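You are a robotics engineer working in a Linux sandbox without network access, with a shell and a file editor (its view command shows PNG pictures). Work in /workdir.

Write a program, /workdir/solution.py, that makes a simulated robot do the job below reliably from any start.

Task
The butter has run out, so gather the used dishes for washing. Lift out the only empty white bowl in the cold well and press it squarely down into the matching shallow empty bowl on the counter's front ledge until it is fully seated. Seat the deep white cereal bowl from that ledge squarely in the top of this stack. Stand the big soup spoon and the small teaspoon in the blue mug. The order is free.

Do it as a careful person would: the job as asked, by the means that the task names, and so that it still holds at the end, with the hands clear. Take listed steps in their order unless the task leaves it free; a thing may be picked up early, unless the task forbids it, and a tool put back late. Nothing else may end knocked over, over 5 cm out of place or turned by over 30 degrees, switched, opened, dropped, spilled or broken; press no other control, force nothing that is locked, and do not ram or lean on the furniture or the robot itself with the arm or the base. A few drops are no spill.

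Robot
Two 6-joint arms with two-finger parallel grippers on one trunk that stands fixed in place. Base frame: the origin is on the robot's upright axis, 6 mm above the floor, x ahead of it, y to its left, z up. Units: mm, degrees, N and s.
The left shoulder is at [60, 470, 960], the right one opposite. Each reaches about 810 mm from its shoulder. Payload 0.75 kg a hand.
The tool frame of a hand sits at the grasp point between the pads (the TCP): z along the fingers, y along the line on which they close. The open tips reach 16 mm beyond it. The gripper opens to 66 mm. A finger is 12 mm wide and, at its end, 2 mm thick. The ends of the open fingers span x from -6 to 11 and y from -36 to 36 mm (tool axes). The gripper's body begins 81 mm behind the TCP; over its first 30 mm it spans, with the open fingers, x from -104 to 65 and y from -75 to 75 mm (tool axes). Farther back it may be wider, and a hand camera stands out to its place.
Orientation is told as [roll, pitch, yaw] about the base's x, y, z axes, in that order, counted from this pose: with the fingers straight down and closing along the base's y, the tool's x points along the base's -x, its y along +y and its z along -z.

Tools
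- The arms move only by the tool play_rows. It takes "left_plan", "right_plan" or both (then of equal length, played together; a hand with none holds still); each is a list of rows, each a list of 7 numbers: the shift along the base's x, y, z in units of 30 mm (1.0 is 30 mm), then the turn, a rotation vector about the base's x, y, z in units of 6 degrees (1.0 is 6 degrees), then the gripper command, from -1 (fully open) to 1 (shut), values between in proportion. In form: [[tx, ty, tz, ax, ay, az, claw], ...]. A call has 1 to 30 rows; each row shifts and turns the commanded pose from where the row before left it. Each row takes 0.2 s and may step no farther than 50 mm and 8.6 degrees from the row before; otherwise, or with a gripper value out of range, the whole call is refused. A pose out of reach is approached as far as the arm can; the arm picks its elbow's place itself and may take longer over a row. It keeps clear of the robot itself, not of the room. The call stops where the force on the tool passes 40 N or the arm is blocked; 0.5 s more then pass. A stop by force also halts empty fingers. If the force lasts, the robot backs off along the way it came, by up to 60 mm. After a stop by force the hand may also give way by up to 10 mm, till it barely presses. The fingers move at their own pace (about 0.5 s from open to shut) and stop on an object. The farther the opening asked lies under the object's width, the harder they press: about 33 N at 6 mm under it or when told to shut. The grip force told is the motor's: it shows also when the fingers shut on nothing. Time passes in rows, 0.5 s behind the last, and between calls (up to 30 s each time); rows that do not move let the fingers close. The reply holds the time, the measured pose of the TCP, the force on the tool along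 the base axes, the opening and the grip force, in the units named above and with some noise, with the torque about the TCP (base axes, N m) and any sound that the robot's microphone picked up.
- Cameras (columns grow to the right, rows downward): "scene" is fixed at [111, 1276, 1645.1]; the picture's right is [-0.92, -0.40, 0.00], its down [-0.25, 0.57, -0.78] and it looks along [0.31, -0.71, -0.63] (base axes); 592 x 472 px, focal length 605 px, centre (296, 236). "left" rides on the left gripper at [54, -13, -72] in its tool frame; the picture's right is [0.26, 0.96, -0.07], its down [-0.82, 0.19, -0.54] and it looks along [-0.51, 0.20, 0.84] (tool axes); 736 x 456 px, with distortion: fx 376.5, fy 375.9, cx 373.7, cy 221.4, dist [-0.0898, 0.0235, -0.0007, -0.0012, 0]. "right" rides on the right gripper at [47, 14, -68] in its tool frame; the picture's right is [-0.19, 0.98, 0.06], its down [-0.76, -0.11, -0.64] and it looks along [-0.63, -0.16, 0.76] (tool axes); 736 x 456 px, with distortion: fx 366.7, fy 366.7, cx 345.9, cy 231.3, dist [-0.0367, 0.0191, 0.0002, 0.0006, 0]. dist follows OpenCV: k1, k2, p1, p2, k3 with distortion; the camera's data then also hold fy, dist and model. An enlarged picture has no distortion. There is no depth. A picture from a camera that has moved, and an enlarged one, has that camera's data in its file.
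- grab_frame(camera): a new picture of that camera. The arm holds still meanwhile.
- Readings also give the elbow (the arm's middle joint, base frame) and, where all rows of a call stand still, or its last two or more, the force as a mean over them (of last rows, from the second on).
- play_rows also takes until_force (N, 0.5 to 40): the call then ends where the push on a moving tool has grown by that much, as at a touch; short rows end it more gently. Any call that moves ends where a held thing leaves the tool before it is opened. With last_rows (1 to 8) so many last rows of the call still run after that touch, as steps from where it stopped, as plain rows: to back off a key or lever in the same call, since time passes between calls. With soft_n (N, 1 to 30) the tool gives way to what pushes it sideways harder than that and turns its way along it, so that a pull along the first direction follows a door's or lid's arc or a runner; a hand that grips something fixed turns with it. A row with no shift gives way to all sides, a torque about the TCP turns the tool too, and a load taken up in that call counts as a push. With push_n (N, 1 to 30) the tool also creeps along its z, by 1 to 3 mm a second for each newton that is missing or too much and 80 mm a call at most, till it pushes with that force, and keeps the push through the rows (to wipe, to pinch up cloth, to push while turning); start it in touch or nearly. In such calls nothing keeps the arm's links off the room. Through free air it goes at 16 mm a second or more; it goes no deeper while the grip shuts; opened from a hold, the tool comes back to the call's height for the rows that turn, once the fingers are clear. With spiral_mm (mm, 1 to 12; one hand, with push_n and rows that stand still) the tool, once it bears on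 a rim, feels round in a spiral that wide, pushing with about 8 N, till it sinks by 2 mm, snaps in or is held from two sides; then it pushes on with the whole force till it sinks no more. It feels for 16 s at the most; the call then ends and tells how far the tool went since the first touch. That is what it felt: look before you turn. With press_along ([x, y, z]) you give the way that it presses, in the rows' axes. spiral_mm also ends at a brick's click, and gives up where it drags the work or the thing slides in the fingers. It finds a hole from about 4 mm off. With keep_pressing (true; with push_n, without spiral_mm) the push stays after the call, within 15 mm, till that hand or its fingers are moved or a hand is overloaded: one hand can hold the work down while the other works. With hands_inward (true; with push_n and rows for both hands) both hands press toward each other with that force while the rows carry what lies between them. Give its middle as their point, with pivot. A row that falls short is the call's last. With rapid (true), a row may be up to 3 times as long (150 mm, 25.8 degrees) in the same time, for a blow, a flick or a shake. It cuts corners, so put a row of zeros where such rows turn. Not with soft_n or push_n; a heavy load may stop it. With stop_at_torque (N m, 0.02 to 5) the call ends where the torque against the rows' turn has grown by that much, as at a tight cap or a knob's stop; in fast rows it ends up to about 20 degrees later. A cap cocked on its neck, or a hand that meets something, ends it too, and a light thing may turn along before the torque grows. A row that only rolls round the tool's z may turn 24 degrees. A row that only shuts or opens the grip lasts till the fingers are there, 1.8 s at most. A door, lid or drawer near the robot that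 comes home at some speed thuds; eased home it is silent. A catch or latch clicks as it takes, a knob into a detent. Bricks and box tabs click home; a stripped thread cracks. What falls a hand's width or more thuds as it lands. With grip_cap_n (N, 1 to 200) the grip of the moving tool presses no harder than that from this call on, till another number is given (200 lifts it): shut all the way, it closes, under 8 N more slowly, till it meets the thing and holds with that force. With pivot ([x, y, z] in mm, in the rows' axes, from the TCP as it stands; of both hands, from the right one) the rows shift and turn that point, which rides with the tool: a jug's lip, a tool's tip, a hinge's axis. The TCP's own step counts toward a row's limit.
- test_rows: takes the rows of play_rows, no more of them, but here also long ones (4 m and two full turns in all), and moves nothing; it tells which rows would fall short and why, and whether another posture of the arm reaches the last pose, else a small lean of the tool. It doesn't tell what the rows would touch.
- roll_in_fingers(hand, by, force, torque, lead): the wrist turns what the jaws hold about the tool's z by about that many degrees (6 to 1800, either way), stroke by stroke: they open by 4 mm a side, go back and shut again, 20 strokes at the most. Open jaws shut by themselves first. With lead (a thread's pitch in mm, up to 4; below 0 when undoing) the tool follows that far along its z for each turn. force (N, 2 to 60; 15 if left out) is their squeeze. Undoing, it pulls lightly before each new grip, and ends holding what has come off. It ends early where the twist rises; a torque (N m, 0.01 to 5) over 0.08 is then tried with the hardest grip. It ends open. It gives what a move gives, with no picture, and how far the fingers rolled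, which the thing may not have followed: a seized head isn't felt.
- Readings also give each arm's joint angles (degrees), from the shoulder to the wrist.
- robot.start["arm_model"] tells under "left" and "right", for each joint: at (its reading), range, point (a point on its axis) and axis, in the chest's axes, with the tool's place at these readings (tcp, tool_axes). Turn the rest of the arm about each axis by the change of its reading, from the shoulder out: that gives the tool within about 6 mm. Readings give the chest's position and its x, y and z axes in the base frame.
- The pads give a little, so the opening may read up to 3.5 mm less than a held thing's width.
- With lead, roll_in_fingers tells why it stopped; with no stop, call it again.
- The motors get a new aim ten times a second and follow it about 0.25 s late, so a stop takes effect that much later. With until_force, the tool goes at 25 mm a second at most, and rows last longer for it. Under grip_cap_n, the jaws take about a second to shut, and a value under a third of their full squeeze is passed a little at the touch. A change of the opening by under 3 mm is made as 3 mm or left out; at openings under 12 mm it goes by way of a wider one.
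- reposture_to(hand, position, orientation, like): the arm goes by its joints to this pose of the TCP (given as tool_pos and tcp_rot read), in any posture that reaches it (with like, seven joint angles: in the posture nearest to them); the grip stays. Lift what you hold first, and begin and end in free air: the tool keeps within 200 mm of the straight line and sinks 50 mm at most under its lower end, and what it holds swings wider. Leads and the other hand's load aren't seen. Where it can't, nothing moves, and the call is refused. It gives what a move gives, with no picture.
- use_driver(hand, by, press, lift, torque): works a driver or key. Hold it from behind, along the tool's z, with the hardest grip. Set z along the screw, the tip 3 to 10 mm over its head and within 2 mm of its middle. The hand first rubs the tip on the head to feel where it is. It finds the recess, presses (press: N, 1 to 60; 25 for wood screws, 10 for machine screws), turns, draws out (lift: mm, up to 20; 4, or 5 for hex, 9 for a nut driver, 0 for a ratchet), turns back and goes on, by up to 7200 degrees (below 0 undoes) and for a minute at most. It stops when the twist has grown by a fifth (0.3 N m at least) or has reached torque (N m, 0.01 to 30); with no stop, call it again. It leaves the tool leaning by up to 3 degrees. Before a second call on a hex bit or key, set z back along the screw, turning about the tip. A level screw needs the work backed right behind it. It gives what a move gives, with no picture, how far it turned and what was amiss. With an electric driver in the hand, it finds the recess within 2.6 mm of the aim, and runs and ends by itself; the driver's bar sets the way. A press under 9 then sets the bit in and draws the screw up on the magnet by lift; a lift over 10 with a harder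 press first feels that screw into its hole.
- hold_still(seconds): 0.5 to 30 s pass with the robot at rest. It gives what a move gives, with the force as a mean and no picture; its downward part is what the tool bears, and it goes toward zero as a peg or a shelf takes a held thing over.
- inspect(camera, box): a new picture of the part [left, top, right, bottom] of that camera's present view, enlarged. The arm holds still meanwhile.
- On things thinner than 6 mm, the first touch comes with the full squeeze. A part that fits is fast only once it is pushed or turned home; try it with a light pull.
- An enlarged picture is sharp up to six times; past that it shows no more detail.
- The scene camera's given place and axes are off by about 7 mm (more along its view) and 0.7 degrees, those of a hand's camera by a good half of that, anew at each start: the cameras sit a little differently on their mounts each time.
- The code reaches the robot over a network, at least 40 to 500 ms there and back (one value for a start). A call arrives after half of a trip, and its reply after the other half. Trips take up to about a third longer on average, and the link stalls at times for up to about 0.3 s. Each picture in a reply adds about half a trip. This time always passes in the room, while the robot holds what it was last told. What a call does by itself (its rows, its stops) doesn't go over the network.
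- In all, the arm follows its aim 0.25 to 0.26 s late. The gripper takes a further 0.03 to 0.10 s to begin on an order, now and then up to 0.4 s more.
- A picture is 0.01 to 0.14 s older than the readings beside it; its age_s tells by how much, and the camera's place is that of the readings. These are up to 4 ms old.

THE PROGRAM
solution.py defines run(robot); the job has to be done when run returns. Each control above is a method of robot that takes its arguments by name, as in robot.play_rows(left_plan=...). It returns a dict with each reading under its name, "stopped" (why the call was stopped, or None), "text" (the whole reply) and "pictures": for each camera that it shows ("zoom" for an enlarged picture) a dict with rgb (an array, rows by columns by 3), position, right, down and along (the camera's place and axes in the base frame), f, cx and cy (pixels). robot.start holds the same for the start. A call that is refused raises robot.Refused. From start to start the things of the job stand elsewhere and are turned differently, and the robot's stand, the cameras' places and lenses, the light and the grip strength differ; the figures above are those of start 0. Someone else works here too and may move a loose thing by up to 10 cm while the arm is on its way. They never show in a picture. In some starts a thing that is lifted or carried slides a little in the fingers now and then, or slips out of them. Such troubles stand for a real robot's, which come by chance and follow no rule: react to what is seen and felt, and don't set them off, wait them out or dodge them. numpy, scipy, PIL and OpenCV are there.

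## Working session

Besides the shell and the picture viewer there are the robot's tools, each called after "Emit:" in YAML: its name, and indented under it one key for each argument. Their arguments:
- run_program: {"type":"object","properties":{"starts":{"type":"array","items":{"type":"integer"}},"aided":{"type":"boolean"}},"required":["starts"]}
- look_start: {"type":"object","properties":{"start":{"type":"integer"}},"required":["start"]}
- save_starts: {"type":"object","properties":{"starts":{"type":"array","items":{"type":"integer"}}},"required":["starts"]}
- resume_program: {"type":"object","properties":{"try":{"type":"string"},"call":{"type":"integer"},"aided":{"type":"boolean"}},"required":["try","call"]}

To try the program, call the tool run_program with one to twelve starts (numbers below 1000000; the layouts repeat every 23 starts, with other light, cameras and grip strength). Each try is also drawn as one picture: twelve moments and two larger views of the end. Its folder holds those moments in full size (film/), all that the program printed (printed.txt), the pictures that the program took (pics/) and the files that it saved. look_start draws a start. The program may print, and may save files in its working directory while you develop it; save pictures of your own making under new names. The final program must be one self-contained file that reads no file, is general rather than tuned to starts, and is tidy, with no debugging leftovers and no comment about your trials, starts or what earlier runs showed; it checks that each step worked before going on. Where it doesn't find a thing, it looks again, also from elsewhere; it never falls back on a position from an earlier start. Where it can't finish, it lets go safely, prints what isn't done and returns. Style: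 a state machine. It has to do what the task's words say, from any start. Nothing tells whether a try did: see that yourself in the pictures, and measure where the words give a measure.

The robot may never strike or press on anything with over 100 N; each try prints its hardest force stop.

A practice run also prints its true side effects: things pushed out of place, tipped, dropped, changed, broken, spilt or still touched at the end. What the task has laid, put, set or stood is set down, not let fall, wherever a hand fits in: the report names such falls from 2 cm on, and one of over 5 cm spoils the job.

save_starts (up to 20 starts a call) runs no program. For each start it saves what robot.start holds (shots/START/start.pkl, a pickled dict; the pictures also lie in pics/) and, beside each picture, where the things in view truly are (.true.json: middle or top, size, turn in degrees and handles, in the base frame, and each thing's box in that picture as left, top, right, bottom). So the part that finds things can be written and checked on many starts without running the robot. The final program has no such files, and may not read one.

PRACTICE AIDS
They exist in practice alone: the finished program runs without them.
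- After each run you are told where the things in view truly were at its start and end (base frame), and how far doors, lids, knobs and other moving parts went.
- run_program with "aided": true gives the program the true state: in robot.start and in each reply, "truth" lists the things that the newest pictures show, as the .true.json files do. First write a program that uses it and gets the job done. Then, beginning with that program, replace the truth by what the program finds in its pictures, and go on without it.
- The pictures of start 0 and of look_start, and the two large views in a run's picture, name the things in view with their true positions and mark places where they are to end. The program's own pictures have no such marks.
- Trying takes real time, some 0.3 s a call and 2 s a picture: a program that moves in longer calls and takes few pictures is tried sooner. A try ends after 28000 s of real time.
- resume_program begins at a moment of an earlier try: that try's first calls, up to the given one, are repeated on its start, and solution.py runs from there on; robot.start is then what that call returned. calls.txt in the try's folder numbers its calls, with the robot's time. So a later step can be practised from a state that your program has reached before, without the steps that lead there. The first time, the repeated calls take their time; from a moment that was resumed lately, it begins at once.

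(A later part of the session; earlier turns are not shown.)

```bash
cd /workdir && cat src/g_room.py
```

```text
# ------------------------------------------------------------------ looking round

def well_edge(pictures, middle, inward):
    """The well's near edge, where the dark ledge ends: a point on it and the way across."""
    angle, distance = bearing(inward), 130.0
    shades = [np.log(blur(picture.rgb.mean(2), 1.0) + 10) for picture in pictures]
    for angles, distances, step in ((np.arange(-45, 46, 1.5), np.arange(-70, 100, 3.0), 5.0),
                                    (np.arange(-2, 2.1, 0.25), np.arange(-6, 6.1, 0.5), 1.2)):
        ways = heading(angle + angles)[:, None, None]
        feet = middle - ways * (distance + distances)[:, None, None]
        lines = feet + np.cross(UP, ways) * np.arange(-250, 251, 10.0)[:, None]
        score, count = 0, 1
        for picture, shade in zip(pictures, shades):
            before, beyond = lines - ways * step, lines + ways * step
            seen = picture.sees(before) & picture.sees(beyond) & (((feet - picture.pose.p) * ways).sum(-1) > 0)
            rise = np.clip(picture.sample(shade, beyond) - picture.sample(shade, before), -1.5, 1.5)
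            score, count = score + (rise * seen).sum(2), count + seen.sum(2)
        best = np.unravel_index(score.argmax(), score.shape)
        if score[best] < 0.3 * count[best] + 5:
            raise Setback("the well's edge is not seen")
        angle, distance = angle + angles[best[0]], distance + distances[best[1]]
    return middle - heading(angle) * distance, heading(angle)


def mug_handle(pictures, mug):
    """The way the mug's handle points: where it is blue beside the mug in all pictures."""
    bend = np.radians(np.arange(-60, 61, 20))[:, None, None]
    points = mug.rim + AROUND * (MUG.radius + 4 + 27 * np.cos(bend)) + UP * (29 * np.sin(bend) - 42)
    blue, count = 0, 3
    for picture in pictures:
        seen = picture.without([mug.hull]).sees(points)
        blue += (np.clip(blueness(picture.sample(blur(picture.rgb, 1.0), points)), -0.05, 0.15) * seen).sum(0)
        count += seen.sum(0)
    return AROUND[gaussian_filter1d(blue / count, 2, mode="wrap").argmax()]


class Room:
    """Takes the pictures and keeps track of where things are."""

    def __init__(self, robot):
        self.robot = robot
        self.survey = Survey({side: Kinematics(robot.start, side) for side in SIDES})
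        self.arms = {side: Arm(robot, side, self.survey, self.obstacles) for side in SIDES}
        self.scene = Picture(robot.start["pictures"]["scene"], "scene")
        self.base = Dish(self.survey, "shallow bowl", SHALLOW)
        self.cereal = Dish(self.survey, "cereal bowl", DEEP)
        self.butter = Dish(self.survey, "butter bowl", SHALLOW, WELL_GUESS)
        self.mug = Dish(self.survey, "blue mug", MUG)
        self.dishes = [self.base, self.cereal, self.butter, self.mug]
        self.spoons = [Spoon("teaspoon", TEASPOON), Spoon("soup spoon", SOUP_SPOON)]
        self.stack = self.base
        self.counter, self.handle, self.others, self.calibrated = None, None, {}, []

    @property
    def known(self):
        return [dish for dish in self.dishes if dish.known]

    @property
    def on_ledge(self):
        return [dish for dish in self.known if dish.height > 0]

    def on_counter(self, point):
        return level(point) + UP * self.survey.counter

    def things(self):
        """The shapes of the loose things, by name."""
        things = {dish.name: Drum(dish.rim, dish.shape.radius) for dish in self.known}
        things.update({spoon.name: spoon.rod for spoon in self.spoons if spoon.pose})
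        if self.mug.known and self.handle is not None:
            for down in (22, 45, 66):
                root = self.mug.rim - UP * down + self.handle * (MUG.radius + 12)
                things["handle", down] = Rod(root, root + self.handle * 13, 15)
        return {**things, **self.others}

    def obstacles(self, side=None):
        """The things and the counter and, for the arm on one side, the other arm."""
        obstacles = {**self.things(), "counter": self.counter or Drum(self.on_counter(UP), 5000)}
        for other in self.arms.values():
            if side and other.side != side:
                _, elbow, wrist = other.kinematics.chain(other.told_joints)
                obstacles.update(arm=Rod(elbow, wrist, 50), hand=Rod(wrist, other.told.apply([0, 0, -80]), 120))
        return obstacles

    def shoot(self, camera, box=None):
        if box:
            data = self.robot.inspect(camera=camera, box=box)["pictures"]["zoom"]
        else:
            data = self.robot.grab_frame(camera=camera)["pictures"][camera]
        arm = self.arms.get(camera)
        picture = Picture(data, camera, arm.told, arm.told_joints, arm.gap) if arm else Picture(data, camera)
        picture.pose = self.survey.camera_pose(picture)
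        if camera == "scene":
            for arm in self.arms.values():
                picture.hide_balls(arm.body(arm.pose) + [0, 0, 0, 5])
                for finger in arm.pose.apply(finger_sections(arm.gap, 4)):
                    picture.hide(np.vstack(finger))
        return picture

    def zoom(self, point, half):
        """An enlarged picture of the scene camera's, `half` to each side of a point."""
        self.scene.pose = self.survey.camera_pose(self.scene)
        reach = np.minimum(half / self.scene.pixel_size(point) / self.scene.size[1], 0.49) * self.scene.size
        middle = np.clip(self.scene.project(point), reach, self.scene.size - reach)
        return self.shoot("scene", [int(v) for v in (*(middle - reach), *(middle + reach))])

    def look(self, arm, target, distance, *angles):
        if not len(arm.load):
            arm.opening = FULL_GAP
        arm.travel(arm.view_of(target, distance, *angles))
        return self.shoot(arm.side)

    def park(self, *arms):
        for arm in arms:
            rest = Pose(arm.kinematics.shoulder + [240, 0, 200], FINGERS_DOWN)
            if norm(arm.pose.p - rest.p) > 25:
                arm.travel(rest, 50)

    def use(self, arm):
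        """Makes an arm ready for work, with the other one out of its way."""
        self.park(*(other for other in self.arms.values() if other is not arm))
        if self.calibrated and arm not in self.calibrated:
            self.calibrate(arm)
        return arm

    def nearest_arm(self, *points):
        return min(self.arms.values(),
                   key=lambda arm: max(map(arm.distance_to, points)) - 150 * (arm in self.calibrated))

    def sweep(self, targets):
        """Yields a hand's picture of each of these places that can be viewed, and the place."""
        for target in targets:
            arm = self.nearest_arm(target)
            if arm.distance_to(target) < 850:
                yield self.look(self.use(arm), target, 330), target

    def is_free(self, rim, dish):
        """Whether no other dish is known to be where this one would have its rim."""
        share = 0.25 if dish.fallen else 0.8
        return all(norm(level(rim - other.rim)) > share * (dish.shape.radius + other.shape.radius)
                   or abs(rim[2] - other.rim[2]) > 90 for other in self.known if other is not dish)

    def spot_dishes(self, picture, centre, half, dishes):
        """Searches a picture for those of the dishes whose places aren't known."""
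        for dish in dishes:
            if dish.known:
                continue
            if self.stack.known and picture.camera == "scene":
                centre, half = self.stack.rim, 520
            at = self.on_counter(centre) + UP * dish.height
            if dish is self.mug:
                fits = filter(None, [mug_in(picture, at, half)])
            elif dish.height < 0:
                fits = [fit for score, fit in bowls_in(picture, [SHALLOW], at, half)
                        if score > 0.25 and is_empty(picture, SHALLOW, fit.pose)
                        and self.is_free(picture.onto(fit.pose.p, at[2] + 145), dish)]
            else:
                fits = [fit for score, fit in bowls_in(picture, [SHALLOW, DEEP], at, half) if score > 0.42]
            for fit in fits:
                if not dish.known and self.is_free(fit.pose.p, dish):
                    dish.put(fit.pose, dish.height, 2 if dish is self.mug else 15)
                    dish.note(picture, fit)
        self.survey.solve()
        return all(dish.known for dish in dishes)

    def seek_dishes(self, dishes):
        """Searches for dishes with the scene camera, and then with the hands' from place to place."""
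        ahead = np.array([500.0, 0, 0])
        if self.spot_dishes(self.shoot("scene"), ahead, 1000, dishes):
            return
        places = [self.on_counter(arm.kinematics.shoulder + heading(way) * far)
                  for arm in self.arms.values() for way in (-40, 0, 40) for far in (400, 600)]
        near = self.known[0].rim if self.known else ahead
        for picture, place in self.sweep(sorted(places, key=lambda place: norm(place - near))):
            if self.spot_dishes(picture, place, 350, dishes):
                return
        raise Setback("not found: " + ", ".join(dish.name for dish in dishes if not dish.known))

    def unhidden(self, dish, picture):
        """The picture without the parts in which the ledge or a nearer dish hides this one."""
        eye = picture.pose.p
        hulls = [other.hull for other in self.on_ledge if norm(other.rim - eye) < norm(dish.rim - eye)]
        return picture.without(hulls + (self.counter.tiles if self.counter and dish.height < 0 else []))

    def sight(self, dish, picture, reach, rise, least):
        """How a picture shows a dish that is within `reach` of its known place, or None."""
        picture, swing = self.unhidden(dish, picture), turn_vector(dish.pose.R)
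        if picture.sees(dish.pose.apply(AROUND * dish.shape.radius)).mean() < least - reach / 300:
            return None
        rise, tilt = (30, 5) if dish.fallen else (rise, 2)
        for score, pose in ring_candidates(picture, dish.shape, dish.rim, reach, rise, 3, swing):
            fit = fit_vessel(picture, dish.shape, pose, shift=(60, 60, rise), tilt=tilt)
            if not (fit and fit.seen > least and self.is_free(fit.pose.p, dish)
                    and abs(fit.pose.p[2] - dish.rim[2]) < 2 * rise + 10):
                continue
            if dish is self.mug and norm(pose.p - dish.rim) > 45 and wall_blueness(picture, pose.p) < 0.03:
                continue
            clarity = fit.support + score / fit.seen
            if dish.height > 0 and clarity > (0.95 if picture.apart(fit.pose.p, dish.rim) < 6 else 1.12):
                return fit
            if dish.height < 0 and clarity > 0.85 and is_empty(picture, dish.shape, fit.pose):
                return fit
        return None

    def observe(self, picture, dishes, reach=115.0, rise=10.0, least=0.4):
        """Learns from a picture where these dishes stand. Returns those that it shows."""
        fits = {dish: self.sight(dish, picture, reach, rise, least) for dish in dishes}
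        notes = {dish: dish.note(picture, fit) for dish, fit in fits.items() if fit}
        self.survey.solve()
        for dish, sighting in notes.items():
            dish.known = True
            if picture.apart(dish.rim, dish.rim - self.survey.difference(sighting)[:3]) > 5:
                self.survey.sightings = [s for s in self.survey.sightings if s is not sighting]
                dish.put(sighting.fit.pose, dish.height, 2)
                dish.note(picture, sighting.fit)
                self.survey.solve()
                if dish is self.mug and self.handle is not None:
                    self.handle = mug_handle([picture], dish)
        picture.pose = self.survey.camera_pose(picture)
        return list(notes)

    def locate(self, dish, arm):
        """Finds a dish afresh: about where it was, else wherever it is."""
        for view in ((300, 0, 10, 0), (330, 60, 10, 15), (300, -60, 20, -10)):
            if dish in self.observe(self.look(arm, dish.rim, *view), self.known):
                return
            if not self.observe(self.zoom(dish.rim, 220), [dish], 160):
                break
        self.park(arm)
        if not self.observe(self.zoom(dish.rim, 220), [dish], 160):
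            dish.known = False
            self.seek_dishes([dish])
            self.observe(self.look(arm, dish.rim, 300), self.known)

    def find_again(self, dish, arm):
        """Finds a dish that a laden arm hides, and brings the arm back if the dish is where it was."""
        pose, rim = arm.pose, dish.rim
        arm.travel(arm.aside(self.sight_line(rim)), 20)
        if not self.observe(self.zoom(rim, 220), [dish], 160):
            raise Setback(f"the {dish.name} is not seen")
        if norm(dish.rim - rim) < 15:
            arm.travel(pose, 20)

    def seek_fallen(self, bowl, lost):
        """Searches between a bowl's old place and where it was lost. Returns whether it lies outside the stack."""
        lost = self.on_counter(lost)
        self.park(*self.arms.values())
        middle = (lost + self.on_counter(bowl.rim)) / 2
        places = [bowl.rim + UP * 15, lost + UP * 75, middle - UP * 70, self.stack.rim + UP * 15]
        views = itertools.chain(((self.zoom(place, 240), place) for place in places), self.sweep(places))
        for picture, place in views:
            self.observe(picture, self.on_ledge, 45)
            for fit in fallen_bowls_in(picture, bowl.shape, place, 160):
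                rim = fit.pose.p
                if all(picture.apart(rim, dish.rim) > 35 for dish in self.known):
                    bowl.fallen = True
                    bowl.put(fit.pose, rim[2] - self.survey.counter, 20)
                    bowl.note(picture, fit)
                    self.observe(self.zoom(rim, 130), [bowl], 30)
                    return True
        return False

    def sight_line(self, point):
        return Rod(point, self.scene.pose.p, 0)

    def stands_still(self, dish, picture):
        """Whether a picture shows enough of a dish's outline just where it is known to be."""
        fit = fit_vessel(self.unhidden(dish, picture), dish.shape, dish.pose, 7, (3, 3, 2), 0.5)
        return bool(fit) and fit.support > 0.6 and norm(fit.pose.p - dish.rim) < 8

    def calibrate(self, arm):
        """Looks at the ledge from several sides, which shows the errors of the arm's readings."""
        dishes = sorted(self.on_ledge, key=lambda dish: abs(arm.distance_to(dish.rim) - 450))
        dishes = dishes[:1] + [dish for dish in dishes[1:] if arm.distance_to(dish.rim) < 750]
        pictures, sightings = [], 0
        for k, view in enumerate(((330, 0, 15, 0), (300, 65, 0, 20), (270, 110, 30, 0),
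                                  (280, -10, -5, -22), (270, -75, 25, -10), (250, 0, 35, 15))):
            with contextlib.suppress(Setback):
                pictures.append(self.look(arm, dishes[k % len(dishes)].rim, *view))
                sightings += len(self.observe(pictures[-1], self.on_ledge, 115, 30 if sightings < 4 else 10))
        if sightings < 3:
            raise Setback(f"the {arm.side} camera doesn't see the dishes")
        for picture in pictures:
            picture.pose = self.survey.camera_pose(picture)
        self.calibrated.append(arm)
        return pictures

    def tell_bowls_apart(self):
        """Of the two bowls on the ledge, the one with the higher rim is the cereal bowl."""
        if self.base.height > self.cereal.height:
            bowls, poses = (self.base, self.cereal), (self.cereal.pose, self.base.pose)
            self.survey.sightings = [s for s in self.survey.sightings if s.size not in [b.name for b in bowls]]
            for bowl, pose in zip(bowls, poses):
                bowl.put(pose, bowl.shape.height, 15)
            for bowl in bowls:
                self.observe(self.zoom(bowl.rim, 120), [bowl], 40, 25)
            return True
        return False

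    def map_out(self):
        """Finds the dishes, the well's edge and the mug's handle."""
        self.seek_dishes(self.dishes)
        for dish in self.dishes:
            self.observe(self.zoom(dish.rim, dish.shape.radius + 45), [dish], 60, 25)
        self.tell_bowls_apart()
        well = self.zoom(self.butter.rim, 240)
        pictures = self.calibrate(self.use(self.nearest_arm(self.butter.rim)))
        if self.tell_bowls_apart():
            for picture in pictures:
                self.observe(picture, [self.base, self.cereal])
        for dish in self.on_ledge:
            dish.expect(dish.pose, dish.shape.height, 0.7)
        self.survey.solve()
        for picture in (well, *pictures):
            picture.pose = self.survey.camera_pose(picture)
        self.counter = Counter(*well_edge([p.without([dish.hull for dish in self.on_ledge]) for p in pictures],
                                          self.on_counter(self.butter.rim),
                                          self.butter.rim - (self.base.rim + self.cereal.rim) / 2))
        self.handle = mug_handle(pictures, self.mug)
        self.spot_food(well)

    def spot_food(self, picture):
        """Notes the heaped bowls round the butter bowl, and the trays at its foot."""
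        rim = self.butter.rim
        self.others["food"] = Drum(rim - UP * 10, 1000)
        picture = self.unhidden(self.butter, picture).without([self.butter.hull])
        heaps = [(score, other.p) for score, other in ring_candidates(picture, SHALLOW, rim, 230, 2, 4)
                 if 1.9 < norm(other.p - rim) / SHALLOW.radius < 3.2 and self.counter.beyond_edge(other.p) > 50
                 and not is_empty(picture, SHALLOW, other)]
        for k, (score, other) in enumerate(heaps):
            if score > max(0.2, 0.8 * heaps[0][0]):
                self.others["heaped bowl", k] = Drum(other + UP * 35, SHALLOW.radius)

    def held_bowl(self, arm, shape, held):
        """How the scene camera shows a bowl to sit in a hand, or None; it also finds the stack again."""
        guess = arm.pose.times(held)
        picture = self.zoom((guess.p + self.stack.rim) / 2, 170)
        slides = np.outer([0, 10, 20], arm.pose.R[:, 2])
        fit = fit_tilted(picture, shape, guess, arm.pose.p, (4, 4, 3), 0.7, slides)
        hull = (fit.pose if fit else guess).apply(shape.skin * 1.05)
        seen = self.observe(picture.without([hull]), [self.stack], least=0.25)
        return (arm.pose.inverse().times(fit.pose) if fit else None), bool(seen)

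    def add_to_stack(self, bowl):
        bowl.shape, bowl.fallen = bowl.shape.nested_in(self.stack.shape), False
        bowl.put(self.stack.pose, bowl.shape.height, 2)
        self.stack.known, self.stack = False, bowl

    def top_of_stack(self, arm):
        """The pose of the stack's top bowl, from the far half of its rim, where no other rim is beside it."""
        bowl = self.stack
        self.park(arm)
        for view in (None, (300, 0, 40, 0), (300, 40, 25, 25)):
            picture = self.look(arm, bowl.rim, *view) if view else self.zoom(bowl.rim, 130)
            self.observe(picture, [bowl])
            near = bowl.shape.skin[bowl.shape.skin @ unit(level(picture.pose.p - bowl.rim)) > 10]
            fit = fit_tilted(picture.without([bowl.rim + 1.15 * near]), bowl.shape, bowl.pose, bowl.rim + UP * 25,
                             (10, 10, 3), 0.78)
            if fit and fit.seen > 0.4:
                return fit.pose
        self.locate(bowl, arm)
        raise Setback(f"it can't be seen how the {bowl.name} sits")

    def spot_spoons(self, picture, centre, half, spoons, least=0.42):
        """Searches a picture for these spoons lying on the counter. Returns those that it shows."""
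        others = [spoon for spoon in self.spoons if spoon.pose and spoon not in spoons]
        picture = picture.without([thing.hull for thing in self.on_ledge + others])
        rated = [(fit.quality - 0.05 * sum(norm(fit.pose.p - place) < 15 for place in spoon.missed_at), fit.pose, spoon)
                 for spoon in spoons
                 for fit in spoons_in(picture, spoon.shape, self.on_counter(centre), half, self.counter.bears)]
        found = []
        for quality, pose, spoon in sorted(rated, key=lambda entry: -entry[0]):
            if quality > 0.24 and spoon not in found and all(other.rod.distance(pose.p) > 5 for other in found):
                spoon.hunches.append((quality, pose))
                if quality > least:
                    spoon.pose, spoon.in_mug = pose, False
                    found.append(spoon)
        return found

    def seek_spoons(self, wanted, near=None):
        """Searches for a spoon round a place and then all along the ledge; notes the other one on the way."""
        counter = self.counter
        middle = self.on_counter(self.mug.rim - counter.inward * counter.beyond_edge(self.mug.rim))
        away = counter.along * np.sign((self.mug.rim - self.stack.rim) @ counter.along)
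        axes = np.array([away, -counter.inward * counter.LEDGE_DEPTH])
        first = [] if near is None else self.on_counter(near) + [(0, 0), (-90, 0.15), (90, -0.15)] @ axes
        zooms = ((self.zoom(place, 190), place) for place in middle + [(-20, 0.6), (220, 0.5)] @ axes)
        places = middle + [(280, 0.7), (60, 0.75), (-150, 0.75), (190, 0.3), (0, 0.2), (420, 0.4), (200, -0.2),
                           (-320, 0.7), (-250, 0.2), (-520, 0.5)] @ axes
        wanted.hunches = []
        for picture, place in itertools.chain(self.sweep(first), zooms, self.sweep(places)):
            self.observe(picture, self.on_ledge)
            missing = [spoon for spoon in self.spoons if not spoon.pose and spoon is not wanted]
            if wanted in self.spot_spoons(picture, place, 180, [wanted, *missing]):
                return True
        return False

    def locate_spoon(self, spoon, arm):
        """Finds a spoon afresh from close by, first with its length across the picture."""
        place = spoon.pose.p
        across = (bearing(spoon.pose.R[:, 0]) - arm.bearing_to(place)) % 180 - 90
        for view in ((280, 0.7 * across), (310, 0, 25)):
            picture = self.look(arm, place, *view)
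            self.observe(picture, self.on_ledge)
            if self.spot_spoons(picture, place, 25, [spoon], 0.35) or self.spot_spoons(picture, place, 130, [spoon]):
                return
        spoon.missed_at.append(place)
        spoon.pose = None
        raise Setback(f"the {spoon.name} is not where it was", place)

    def free_side_of_mug(self):
        """The way from the mug's middle that leads away from a spoon standing in it."""
        return sum((unit(level(spoon.pose.R[:, 2])) for spoon in self.spoons if spoon.in_mug), ZERO)

    def mug_picture(self):
        """The mug and what stands in it, with no arm and no arm's shadow near."""
        self.park(*self.arms.values())
        return self.zoom(self.mug.rim + UP * 10, 140)

    def sight_in_mug(self, spoon):
        """Whether a spoon's handle is seen to stick out of the mug; notes which way it leans."""
        picture = self.mug_picture()
        if not self.observe(picture, [self.mug]):
            return False
        poses = [standing_poses(spoon.shape, self.mug, -slid * way, gap, [way])[0]
                 for way in heading(bearing(-spoon.pose.R[:, 2]) + np.arange(-120, 121, 3.0))
                 for slid in range(-10, 31, 5) for gap in (-8, -2)]
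        pose = risen_handle(picture, spoon.backdrop, spoon.shape, poses)
        spoon.pose = pose or spoon.pose
        return bool(pose)

    def sight_handle(self, spoon, picture):
        """Corrects a spoon's place sideways from a close picture. Returns whether its handle is there."""
        fit = max((fit_spoon(picture, spoon.shape, spoon.pose.shifted(spoon.pose.R[:, 1] * aside))
                   for aside in (-10, -5, 0, 5, 10)), key=lambda fit: fit.handle)
        if fit.handle < 0.3:
            return False
        point = spoon.shape.handle_point(HANDLE_SHARE * spoon.shape.length)
        spoon.pose = spoon.pose.shifted(spoon.pose.R[:, 1] * spoon.pose.local(fit.pose.apply(point))[1])
        return True
```

```bash
cd /workdir && cat src/h_plans.py src/d_spoons.py src/z_dev.py
```

```text
# ------------------------------------------------------------------ choosing grasps

RIM_GAP, HANDLE_GAP = 40.0, 34.0
HANDLE_SHARE = 0.29  # where a spoon is pinched, as a share of its length from the handle's end
MUG_DEPTH, MUG_BORE = 88.0, 35.0
OVER_MUG = MUG_DEPTH + 22

# `pose` is the tool's; `held` is the thing's pose in the tool frame once the fingers have squared it up.
Grasp = namedtuple("Grasp", "score clearance pose held")


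def rim_pinch(dish, flip, azimuth, steeper, pitch, skew):
    """The tool's pose to pinch a bowl's wall, and how it then holds the bowl.

    The pads are `steeper` than the wall and `skew` to the rim, and the fingers are pitched in their plane.
    """
    out, around = heading(azimuth), heading(azimuth + 90)
    wall = turn(around * dish.shape.slant)
    closing = flip * wall @ out
    fingers = turn(closing * pitch) @ wall @ -UP
    square = np.column_stack([np.cross(closing, fingers), closing, fingers])
    R = turn(wall @ UP * skew) @ turn(-around * steeper) @ square
    lip = out * (dish.shape.radius - 2)
    past = dish.shape.bite / np.cos(np.radians(pitch)) ** 0.5 - TIP
    return dish.pose.times(Pose(lip + R[:, 2] * past, R)), Pose(lip + fingers * past, square).inverse()


def bowl_grasp(arm, dish):
    """The best way for this arm to pinch a bowl: clear of things, and as square to the wall as can be."""
    obstacles = arm.obstacles(arm.side)

    def rated(flip, angles):
        pose, held = rim_pinch(dish, flip, *angles)
        slack = arm.slack(pose)
        if slack < 0.5:
            return Grasp(-1000 - arm.distance_to(pose.apply([0, 0, -200])), -1000, pose, held)
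        clearance = arm.clearance([pose, arm.raised(pose, 50)], obstacles, RIM_GAP, [dish.name, "food"]).min()
        score = 30 * np.tanh(clearance / 16) + min(clearance, 0) + min(slack, 12) / 4
        return Grasp(score - np.abs(angles) @ [0, 0.25, 0.1, 0.2], clearance, pose, held)

    seeds = [(flip, np.array(angles, float)) for flip, *angles in itertools.product(
        (1, -1), range(0, 360, 15), (0, 25), range(-45, 46, 15), (0,))]
    seeds.sort(key=lambda seed: -rated(*seed).score)
    chance, results = np.random.default_rng(0), []
    for flip, angles in seeds[:5]:
        best = rated(flip, angles)
        for spread in np.geomspace(9, 1, 220):
            tried = np.clip(angles + chance.normal(0, spread, 4), [-720, -10, -50, -25], [720, 45, 50, 25])
            grasp = rated(flip, tried)
            if grasp.score > best.score:
                best, angles = grasp, tried
        results.append(best)
    return max(results, key=lambda grasp: grasp.score)


def handiest(room, arm, held, places, dish, above, least=3.0):
    """Of these poses for a held thing in a dish, the best to come down to from `above` higher, with its score.

    It is the better, the less the arm hides the dish from the scene camera.
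    """
    obstacles, sight, best = room.obstacles(arm.side), {"sight": room.sight_line(dish.rim)}, (-np.inf, None)
    touching = [dish.name, "counter", *(spoon.name for spoon in room.spoons if spoon.in_mug and dish is room.mug)]
    for place in places:
        pose = place.times(held.inverse())
        way = [pose.shifted(UP * by) for by in (0, above / 2, above)]
        slack = arm.slack(*way)
        clearance = arm.clearance(way, obstacles, 20, touching).min() if slack > least else 0
        if clearance > 4:
            score = (min(clearance, 30) + min(slack, 25) - np.abs(arm.joints_at(pose) - arm.told_joints).max() / 15
                     + min(arm.clearance(way[1:], sight, 20, sight).min() - 45, 0) / 4)
            best = max(best, (score, place), key=lambda entry: entry[0])
    return best


def placing_pose(room, arm, held, places, dish, above):
    place = handiest(room, arm, held, places, dish, above)[1]
    if not place:
        raise Setback(f"the {arm.side} arm has no room at the {dish.name}")
    return place


def all_round(point):
    return [Pose(point, turn([0, 0, yaw])) for yaw in range(0, 360, 10)]


def handle_pinch(shape, flip, pitch, roll=0.0, share=HANDLE_SHARE):
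    """The tool's pose in a lying spoon's frame: tips on the counter, fingers pitched towards the head."""
    fingers, closing = turn([roll, 0, 0]) @ turn([0, -pitch, 0]) @ -UP, turn([roll, 0, 0]) @ [0, flip, 0]
    R = np.column_stack([np.cross(closing, fingers), closing, fingers])
    heel = [FINGER[0, 2] if flip * pitch > 0 else FINGER[0, 1], 0, TIP]
    return Pose(np.array([(share - 0.5) * shape.length, 0, 0]) - R @ heel, R)


def standing_poses(shape, mug, aside=ZERO, gap=6.0, ways=AROUND[::4]):
    """Poses of a spoon on the mug's floor, `aside` from its middle, with its back `gap` from the rim."""
    poses = []
    for way in ways:
        lean = np.degrees(np.arctan2(MUG_BORE - gap - aside @ way - shape.tip[2], MUG_DEPTH))
        R = turn([0, 0, bearing(-way)]) @ turn([0, 90 - lean, 0])
        poses.append(Pose(mug.rim - UP * MUG_DEPTH + aside - R @ shape.tip, R))
    return poses


def standing_pinches(room, arm, shape):
    """The pinches with which an arm can stand a spoon in the mug, each with its merit."""
    pinches = []
    for flip, pitch in itertools.product((1, -1), (34, 28, 20, 10, 1)):
        pinch = handle_pinch(shape, flip, pitch)
        score, place = handiest(room, arm, pinch.inverse(), standing_poses(shape, room.mug), room.mug, OVER_MUG, 13)
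        if place:
            pinches.append((pinch, score / 2 - abs(pitch - 26) / 3))
    return pinches


def shifting_pinches(shape):
    """The pinches that are good enough to lay a spoon elsewhere, each with its merit."""
    return [(handle_pinch(shape, flip, pitch, roll, share), -abs(roll) / 2 - abs(pitch) / 8 - 20 * abs(share - 0.45))
            for flip, pitch, roll, share in itertools.product(
                (1, -1), range(-39, 42, 10), (0, -10, 10, -20, 20, -32, 32), (0.55, 0.42, 0.3, 0.12))
            if HANDLE_GAP / 2 * np.sin(np.radians(abs(roll))) < shape.handle_point(share * shape.length)[2] - 1]


def spoon_grasp(arm, pose, pinches, obstacles, least):
    """The best of these pinches for a spoon lying in this pose that keeps `least` from things, or None."""
    grasps = []
    for pinch, merit in pinches:
        tool = pose.times(pinch)
        slack = arm.slack(tool)
        if slack > 4:
            clearance = arm.clearance([tool, arm.raised(tool, 45)], obstacles, HANDLE_GAP, ["counter"]).min()
            if clearance > least:
                score = merit + 25 * np.tanh(clearance / 15) + min(slack, 12)
                grasps.append(Grasp(score, clearance, tool, pinch.inverse()))
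    return max(grasps, key=lambda grasp: grasp.score, default=None)


def free_spots(room, spoon):
    """Yields poses in which a spoon would lie clear of all else on the ledge, the nearest first."""
    things = [thing for name, thing in room.things().items() if name != spoon.name]
    spots = [Pose(point, turn([0, 0, yaw]) @ spoon.pose.R) for yaw in range(-150, 181, 30)
             for point in plane_grid(room.on_counter(room.mug.rim), 320, 40).reshape(-1, 3)]
    for spot in sorted(spots, key=lambda s: norm(s.p - spoon.pose.p) + angle_between(s.R[:, 0], spoon.pose.R[:, 0])):
        outline = spot.apply(spoon.shape.outline[::4])
        depth = -room.counter.beyond_edge(outline)
        if (30 < depth.min() and depth.max() < room.counter.LEDGE_DEPTH - 30
                and all(thing.distance(outline).min() > 30 for thing in things)):
            yield spot


def spoon_plan(room, spoon, present=None):
    """Which arm takes a spoon and how, and where it lays it if it can't go to the mug at once."""
    arms = list(room.arms.values())
    obstacles = {name: thing for name, thing in room.obstacles().items() if name != spoon.name}
    pinches = {arm: standing_pinches(room, arm, spoon.shape) for arm in arms}

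    def ranked(grasps):
        return sorted(((arm, grasp) for arm, grasp in zip(arms, grasps) if grasp),
                      key=lambda pair: -pair[1].score - 12 * (pair[0] in room.calibrated) - 60 * (pair[0] is present))

    for arm, grasp in ranked(spoon_grasp(arm, spoon.pose, pinches[arm], obstacles, 12) for arm in arms):
        return arm, grasp, None
    rough = shifting_pinches(spoon.shape)
    for arm, grasp in ranked(spoon_grasp(arm, spoon.pose, rough, obstacles, 2) for arm in arms):
        for spot in free_spots(room, spoon):
            if (spoon_grasp(arm, spot, [(grasp.held.inverse(), 0)], obstacles, 15)
                    and any(all(spoon_grasp(taker, spot.shifted(off), pinches[taker], obstacles, 15)
                                for off in 15 * AROUND[::30]) for taker in {arm, *room.calibrated})):
                return arm, grasp, spot
    raise Setback(f"the {spoon.name} can't be taken where it lies")


# ------------------------------------------------------------------ spoons in pictures

class SpoonShape:
    """A spoon lying on the counter: x runs from its handle's end to its tip, z up from the counter."""

    def __init__(self, length, head, widths, heights, head_heights):
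        self.length, self.head = length, head
        end, neck = -length / 2, length / 2 - 2 * head[0]
        shares = np.array([0, 0.15, 0.35, 0.6, 0.85, 1])
        self.width = PchipInterpolator(end + shares * (neck - end), widths)
        self.height = PchipInterpolator(end + shares * (neck - end), heights)
        x = np.linspace(end + widths[0] / 2, neck - 4, 36)
        edge = np.column_stack([x, self.width(x) / 2, self.height(x)])
        oval = heading(np.linspace(155, -155, 48)) * [*head, 0]
        oval[:, 2] = np.interp(oval[:, 0], [-head[0], head[0]], head_heights)
        butt = heading(np.linspace(-110, -250, 8)) * widths[0] / 2 + edge[0] * [1, 0, 1]
        self.outline = np.vstack([edge, oval + [neck + head[0], 0, 0], edge[::-1] * [1, -1, 1], butt])
        self.normals = unit(np.cross(UP, np.roll(self.outline, -1, 0) - np.roll(self.outline, 1, 0)))
        self.parts = np.split(np.arange(120), [36, 84])
        self.beyond = np.array([np.linspace([end - 8, y, 1], [end - 45, y, 1], 12)
                                for y in np.array([-0.6, -0.5, 0, 0.5, 0.6]) * widths[0]])
        self.tip = np.array([length / 2, 0, head_heights[1]])

    def handle_point(self, from_end):
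        x = from_end - self.length / 2
        return np.array([x, 0, self.height(x)])


SOUP_SPOON = SpoonShape(177, (24, 23), (11, 11.7, 10, 7, 5.3, 7), (1.5, 1.6, 5, 11, 16, 13.5), (13, 13.7))
TEASPOON = SpoonShape(140, (23.5, 14), (9, 9, 8, 6, 4, 4), (1.5, 1.2, 3.5, 8.5, 12.8, 12), (9.5, 11))

# `quality` rates the edges all round the outline, `handle` those in view along both sides of the handle.
SpoonFit = namedtuple("SpoonFit", "pose quality handle")


def spoon_candidates(picture, shape, centre, half, allowed, count):
    """Likely poses of a spoon lying at the height of centre, where `allowed` says it can be."""
    step, lift = 1.5, UP * 8
    grid = plane_grid(centre + lift, half + shape.length / 2, step)
    usable = allowed(grid) & picture.sees(grid) & (np.abs(grid - centre).max(2) <= half)
    if not usable.any():
        return []
    margin = int(shape.length / 2 / step)
    window = tuple(slice(max(k.min() - margin, 0), k.max() + margin) for k in np.nonzero(usable))
    grid, usable = grid[window], usable[window]
    field = blur(edge_field(picture, grid, 0.08), 0.8)
    sight = picture.pose.p - grid[usable].mean(0)
    best, best_yaw = np.zeros(usable.shape, np.float32), np.zeros(usable.shape)
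    for yaw in np.arange(0, 360, 3.0):
        R = turn([0, 0, yaw])
        points = shape.outline @ R.T - lift
        cells = (points - sight * points[:, 2:] / sight[2]) / step
        scores = [match_outline(field, cells[part], shape.normals[part] @ R.T) for part in shape.parts]
        score = (np.mean(scores, 0) + np.min(scores, 0)) / 2 * usable
        best_yaw[score > best] = yaw
        best = np.maximum(best, score)
    return [Pose(grid[cell] - lift, turn([0, 0, best_yaw[cell]])) for cell in peaks(best, 21, count)]


def edge_ratings(picture, pose, points, normals):
    """How clean an edge there is across each normal, from -1 to 1, and which of the points are seen."""
    points, normals = pose.apply(points), normals @ pose.R.T
    span, seen = max(picture.pixel_size(pose.p), 0.8), picture.sees(points)

    def energy(direction, out=0):
        before, after = (picture.sample(picture.soft, points + out * normals + direction * s) for s in (-span, span))
        return ((after - before) ** 2).mean(-1)

    across, lengthwise = energy(normals), 3 * energy(np.cross(normals, pose.R[:, 2]))
    return seen * (across - lengthwise) / (across + lengthwise + energy(normals, 3 * span + 1.5) + 0.03), seen


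def fit_spoon(picture, shape, pose):
    """Slides and turns a spoon in its own plane onto the edges, and rates how well it fits."""
    pixel = picture.pixel_size(pose.p)
    for reach in (4, 3, 2, 1.5, 1.5):
        reach = max(reach, 1.5 * pixel)
        offsets, strength, seen = edge_offsets(picture, pose.apply(shape.outline),
                                               shape.normals @ pose.R.T, reach, pixel)
        slopes = np.column_stack([shape.normals[:, :2],
                                  np.radians(np.cross(shape.outline, shape.normals)[:, 2])])
        change = np.zeros(3)
        for scale in np.geomspace(reach, reach / 3, 4):
            weight = (seen & (strength > 0.05)) / (1 + ((offsets - slopes @ change) / scale) ** 2) ** 2
            change = np.linalg.solve(slopes.T * weight @ slopes + np.eye(3), slopes.T * weight @ offsets)
        pose = pose.times(Pose(np.array([*change[:2], 0]), turn([0, 0, change[2]])))
    edge, seen = edge_ratings(picture, pose, shape.outline, shape.normals)
    parts = [edge[part].sum() / max(seen[part].sum(), 0.8 * len(part)) for part in shape.parts]
    handle = min(edge[part].sum() / max(seen[part].sum(), 14) for part in shape.parts[::2])
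    runs_on = edge_ratings(picture, pose, shape.beyond, np.array([0, 1, 0]))[0].mean(1).max()
    return SpoonFit(pose, (np.mean(parts) + min(parts)) / 2 - 0.4 * max(runs_on, 0), handle)


def fit_lying_spoon(picture, shape, pose, roll):
    """The fit of a spoon that has rolled by this much; its pose is given as if it lay flat."""
    rolled = swung(upright(np.zeros(3)), UP * 8, [roll, 0, 0])
    fit = fit_spoon(picture, shape, pose.times(rolled))
    flat = fit.pose.times(rolled.inverse())
    end, tip = picture.onto(flat.apply([[-50, 0, 0], [50, 0, 0]]), pose.p[2])
    return SpoonFit(Pose((end + tip) / 2, turn(UP * bearing(tip - end))), fit.quality - 0.03 * bool(roll), fit.handle)


def slid_spoon(picture, backdrop, shape, pose, pinch):
    """The pose of a spoon that may have slid and swung at a pinch: where its head covers the backdrop."""
    cover = picture.changes_since(backdrop)
    head = shape.outline[shape.parts[1]]
    head = np.vstack([head.mean(0) + share * (head - head.mean(0)) for share in (0.4, 0.7, 0.9)])
    changes = np.array(list(itertools.product(np.arange(-16, 51, 2.0), np.arange(-12, 37, 3.0), (-6, -3, 0, 3, 6))))
    poses = [swung(pose.shifted(pose.R @ [along, aside, 0]), pinch, pose.R[:, 1] * pitch)
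             for pitch, along, aside in changes]
    covered = picture.sample(cover, np.array([other.apply(head) for other in poses])).mean(1)
    best = (covered - 0.04 * norm(changes / [6, 7, 5])).argmax()
    return poses[best] if covered[best] > 0.45 else None


def risen_handle(picture, backdrop, shape, poses):
    """Of these poses of a spoon in the mug, the one whose handle covers a strip of the backdrop, or None."""
    cover = picture.changes_since(backdrop)
    spine = np.array([shape.handle_point(k) for k in np.linspace(3, shape.length - 85, 16)])
    spine = np.vstack([spine, spine[0] - np.outer([9, 13, 17], [1, 0, 0])])

    def rating(pose):
        across = unit(np.cross(pose.R[:, 0], pose.p - picture.pose.p))
        strips = picture.sample(cover, pose.apply(spine) + np.outer([-11, 11, -2, -1, 0, 1, 2], across)[:, None])
        on = strips[2:].max(0) - strips[:2].mean(0)
        return on[:16].mean() - 0.2 * on[16:].mean()

    best = max(poses, key=rating)
    return best if rating(best) > 0.4 else None


def spoons_in(picture, shape, centre, half, allowed):
    return [max((fit_lying_spoon(picture, shape, pose, roll) for roll in (0, -12, 12, -24, 24, 180)),
                key=lambda fit: fit.quality)
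            for pose in spoon_candidates(picture, shape, centre, half, allowed, 10)]




import pickle, time, traceback
np.set_printoptions(precision=1, suppress=True, linewidth=220)
def log(*a):
    with open('log.txt','a') as f: print(*a,file=f)
TN={'shallow bowl':'spare bowl','blue mug':'mug'}
class Dev: T={}; fresh={}; calls=0; job=None; n=0; t=0
def note_truth(r):
    Dev.fresh={}
    for t in r.get('truth') or []:
        if 'centre' in t and 'size' in t:
            if t['name']=='mug' and t['size'][2]!=95: continue
            if t['name']=='mug' and 'cereal bowl' in Dev.T and norm(np.subtract(t['centre'],Dev.T.get('spare bowl',Dev.T['cereal bowl'])['centre']))>(480 if 'spare bowl' in Dev.T else 680): continue
            old=Dev.T.get(t['name']); Dev.T[t['name']]=Dev.fresh[t['name']]=t
            if old and t['name'] in ('mug','spare bowl','butter bowl','cereal bowl','teaspoon','soup spoon') and (norm(np.subtract(t['centre'],old['centre']))>1.9 or abs(t['tilt']-old['tilt'])>1):
                log('  TRUE',t['name'],t['centre'],'moved',np.subtract(t['centre'],old['centre']),'yaw',t['yaw'],'tilt',t['tilt'],'z',t['foot_top_z'])
def rim_of(n):
    t=Dev.T[n]; f=np.array([*t['centre'][:2],t['foot_top_z'][1]])
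    if n=='mug': f-=18.4*heading(t['yaw'])
    return f
class Spy:
    def __init__(s,robot): s.r=robot; s.start=robot.start; s.Refused=robot.Refused; note_truth(robot.start); note_truth(robot.start)
    def __getattr__(s,k):
        def f(**kw):
            r=getattr(s.r,k)(**kw); Dev.calls+=1; Dev.t=r.get('time',Dev.t)
            if r.get('pictures'): note_truth(r)
            if r.get('stopped') and 'passed its limit' not in r['stopped']: log('  STOPPED',r['stopped'][:250])
            for l in r.get('text','').split('\n'):
                if 'sound' in l or 'heard' in l: log('  SOUND',l[:200])
            return r
        return f
_play=Arm.play
def play(self,poses,rest=0,**o):
    r='SLIP'
    try:
        r=_play(self,poses,rest,**o); return r
    finally: log('     play',Dev.calls,self.side[0],len(poses),o or '','at',self.pose.p,'err',(self.pose.p-poses[-1].p) if len(poses) else '',turn_vector(self.pose.R@poses[-1].R.T) if len(poses) else '','F',self.force,'bend',round(self.told_joints[2]-self.kinematics.crank),'gap',self.gap,(r or '').replace('(the readings are from after the stop); the commanded pose is now the measured one','').replace('the force on the tool passed its limit','FORCE'))
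Arm.play=play
def wrap(cls,name,after):
    f=getattr(cls,name)
    def g(self,*a,**k):
        r=f(self,*a,**k); after(self,r,*a); return r
    setattr(cls,name,g)
def keep(pic,tag,**extra):
    d=dict(pic.__dict__); d.update(pose=tuple(pic.pose),told=tuple(pic.told),tool=pic.tool and tuple(pic.tool),rgb=pic.rgb.astype(np.uint8),tone=None,soft=None,free=pic.free.astype(np.uint8))
    j=Dev.job; room=j.room
    pickle.dump(dict(pic=d,T=dict(Dev.T),tool=j.arm and tuple(j.arm.pose),held=j.held and tuple(j.held),item=getattr(j.item,'name',''),rims={x.name:x.rim for x in room.known},counter=room.counter and tuple(room.counter),handle=room.handle,spoons={s.name:(tuple(s.pose),s.in_mug) for s in room.spoons if s.pose},**extra),open(f'k{Dev.calls:03d}_{tag}.pkl','wb'))
def held_err(tag):
    j=Dev.job; n=getattr(j.item,'name','')
    if n in Dev.fresh and j.arm and len(j.arm.load):
        P=j.arm.pose.times(j.held); t=Dev.fresh[n]; c=P.apply([0,0,t['size'][2]/2*(1 if 'spoon' in n else -1)])
        log('  HELD',tag,n,'err',c-t['centre'],'in tool',(c-t['centre'])@j.arm.pose.R,'tilt',round(angle_between(P.R[:,2],UP),1),t['tilt'])
def shot(self,pic,*a): keep(pic,Dev.state+'_'+pic.camera[0]); held_err('pic')
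wrap(Room,'shoot',shot)
wrap(Room,'sight',lambda s,f,dish,pic,*a: f and log('    sight',pic.camera,dish.name,f'{f.support:.2f} {f.seen:.2f}',f.pose.p-dish.rim,turn_vector(f.pose.R)[:2]))
def still(s,r,dish,pic):
    f=fit_vessel(s.unhidden(dish,pic),dish.shape,dish.pose,7,(3,3,2),.5); log('  still',pic.camera,r,f and f'{f.support:.2f} {f.seen:.2f} {f.pose.p-dish.rim}')
wrap(Room,'stands_still',still)
wrap(Room,'spot_food',lambda s,r,pic: log('  food',[(d.top-s.butter.rim)@np.array([s.counter.inward,s.counter.along]).T for d in s.others.values()],'wall',round(s.counter.beyond_edge(s.butter.rim))))
def spoon_err(sp):
    if sp.name not in Dev.T or not sp.pose: return ''
    t=Dev.T[sp.name]; return f"{sp.name} err {-sp.pose.local(t['centre'])+[0,0,t['size'][2]/2]} yaw {(bearing(sp.pose.R[:,0])-t['yaw']+180)%360-180:.1f}"
wrap(Room,'spot_spoons',lambda s,r,*a: log('  spoons',*[spoon_err(x) or x.name for x in r]))
wrap(Room,'sight_handle',lambda s,r,sp,pic: log('  handle',r,spoon_err(sp)))
_si=spoons_in
def spoons_in(*a):
    r=_si(*a); log('    quality',a[1].length,[round(float(f.quality),2) for f in sorted(r,key=lambda f:-f.quality)[:3]]); return r
_rh=risen_handle
def risen_handle(pic,bg,sh,poses):
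    r=_rh(pic,bg,sh,poses); im=np.repeat((pic.changes_since(bg)*255).astype(np.uint8)[...,None],3,2)
    if r:
        for u in pic.project(r.apply([sh.handle_point(k) for k in range(0,int(sh.length-85),6)])): cv2.circle(im,np.rint(u).astype(int).tolist(),1,(0,0,255),-1)
    cv2.imwrite(f'risen{Dev.calls}.png',np.hstack([pic.rgb[...,::-1].astype(np.uint8),im])); return r
_sl=slid_spoon
def slid_spoon(pic,bg,sh,pose,pinch):
    r=_sl(pic,bg,sh,pose,pinch); t=Dev.fresh.get(Dev.job.item.name)
    log('  slid',r and (pose.local(r.apply(sh.tip))-sh.tip),r and round(r.tilt),'true',t and t['tilt'],r and t and round(r.apply(sh.tip)[2]-t['foot_top_z'][0]))
    if r: keep(pic,'slid',slid=tuple(r))
    return r
wrap(Room,'sight_in_mug',lambda s,r,sp: log('  in mug',r,spoon_err(sp)))
wrap(Room,'held_bowl',lambda s,r,arm,sh,held: log('  held_bowl',r[0] and (r[0].p-held.p,round(angle_between(r[0].R[:,2],held.R[:,2]),1)),'stack seen',r[1]))
wrap(Room,'top_of_stack',lambda s,r,arm: log('  top tilt',np.degrees(r.R[:2,2]),'true',Dev.T.get(s.stack.name,{}).get('tilt')))
wrap(Arm,'press',lambda s,r,f,t: f>10 and log('  pressed',f,'at',round(s.pose.apply([2.5,0,16])[2]-Dev.job.item.rim[2]+Dev.job.item.shape.depth,1)))
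wrap(Arm,'ease_down',lambda s,r,z: log('  eased',round(s.pose.p[2]-z,1),s.force))
wrap(Room,'seek_fallen',lambda s,r,b,a: log('  FALLEN',r,b.rim,round(b.pose.tilt,1),Dev.T.get(b.name)))
wrap(Room,'find_again',lambda s,r,b,a: log('  AGAIN',b.name))
def report(room):
    log('  ERR',*[f'{d.name[:4]}{d.place[1]} {d.rim-rim_of(TN.get(d.name,d.name))}'+(f' FALLEN centre {d.pose.apply([0,0,-d.shape.height/2])} tilt {d.pose.tilt:.0f}' if d.fallen else '') for d in room.known if TN.get(d.name,d.name) in Dev.T],'counter',round(room.survey.counter,1))
def state_logger(name):
    f=getattr(Job,name)
    def g(self):
        Dev.state=name; log('STATE',name,getattr(self.item,'name',''),'call',Dev.calls,'t',Dev.t,'cpu',round(time.process_time()))
        try: r=f(self)
        except Exception as e:
            log('SETBACK',repr(e)); raise
        if name in ('look_round','find_bowl','find_spoon','carry_bowl','carry_spoon'): report(self.room); held_err('end')
        if name.startswith('find') and self.grasp:
            g_=self.grasp; log('  GRASP',self.arm.side,f'{g_.score:.0f} clear {g_.clearance:.0f}',g_.pose.p,'fingers',g_.held.R[2],'q',self.arm.joints_at(g_.pose),'turns',turn_vector(g_.pose.times(g_.held).R)[:2],'relay',self.place.p if name=='find_spoon' and self.place else None)
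        return r
    setattr(Job,name,g)
for n in list(vars(Job)):
    if n.endswith(('_bowl','_spoon','_round')) or n in ('recover','finish','put_back','put_down'): state_logger(n)
def run(robot):
    Dev.job=Job(Spy(robot))
    if SKIP_BOWLS: del Dev.job.todo[Dev.job.room.butter],Dev.job.todo[Dev.job.room.cereal]
    Dev.job.run()
SKIP_BOWLS=False
FAULTS={}
def faulty(name):
    f=getattr(Job,name)
    def g(self):
        key=(name,self.item.name)
        if FAULTS.get(key,0)>0:
            FAULTS[key]-=1; log('SETBACK injected',key); raise Setback('injected')
        return f(self)
    setattr(Job,name,g)
for n in ('nest_bowl','stand_spoon'): faulty(n)
```

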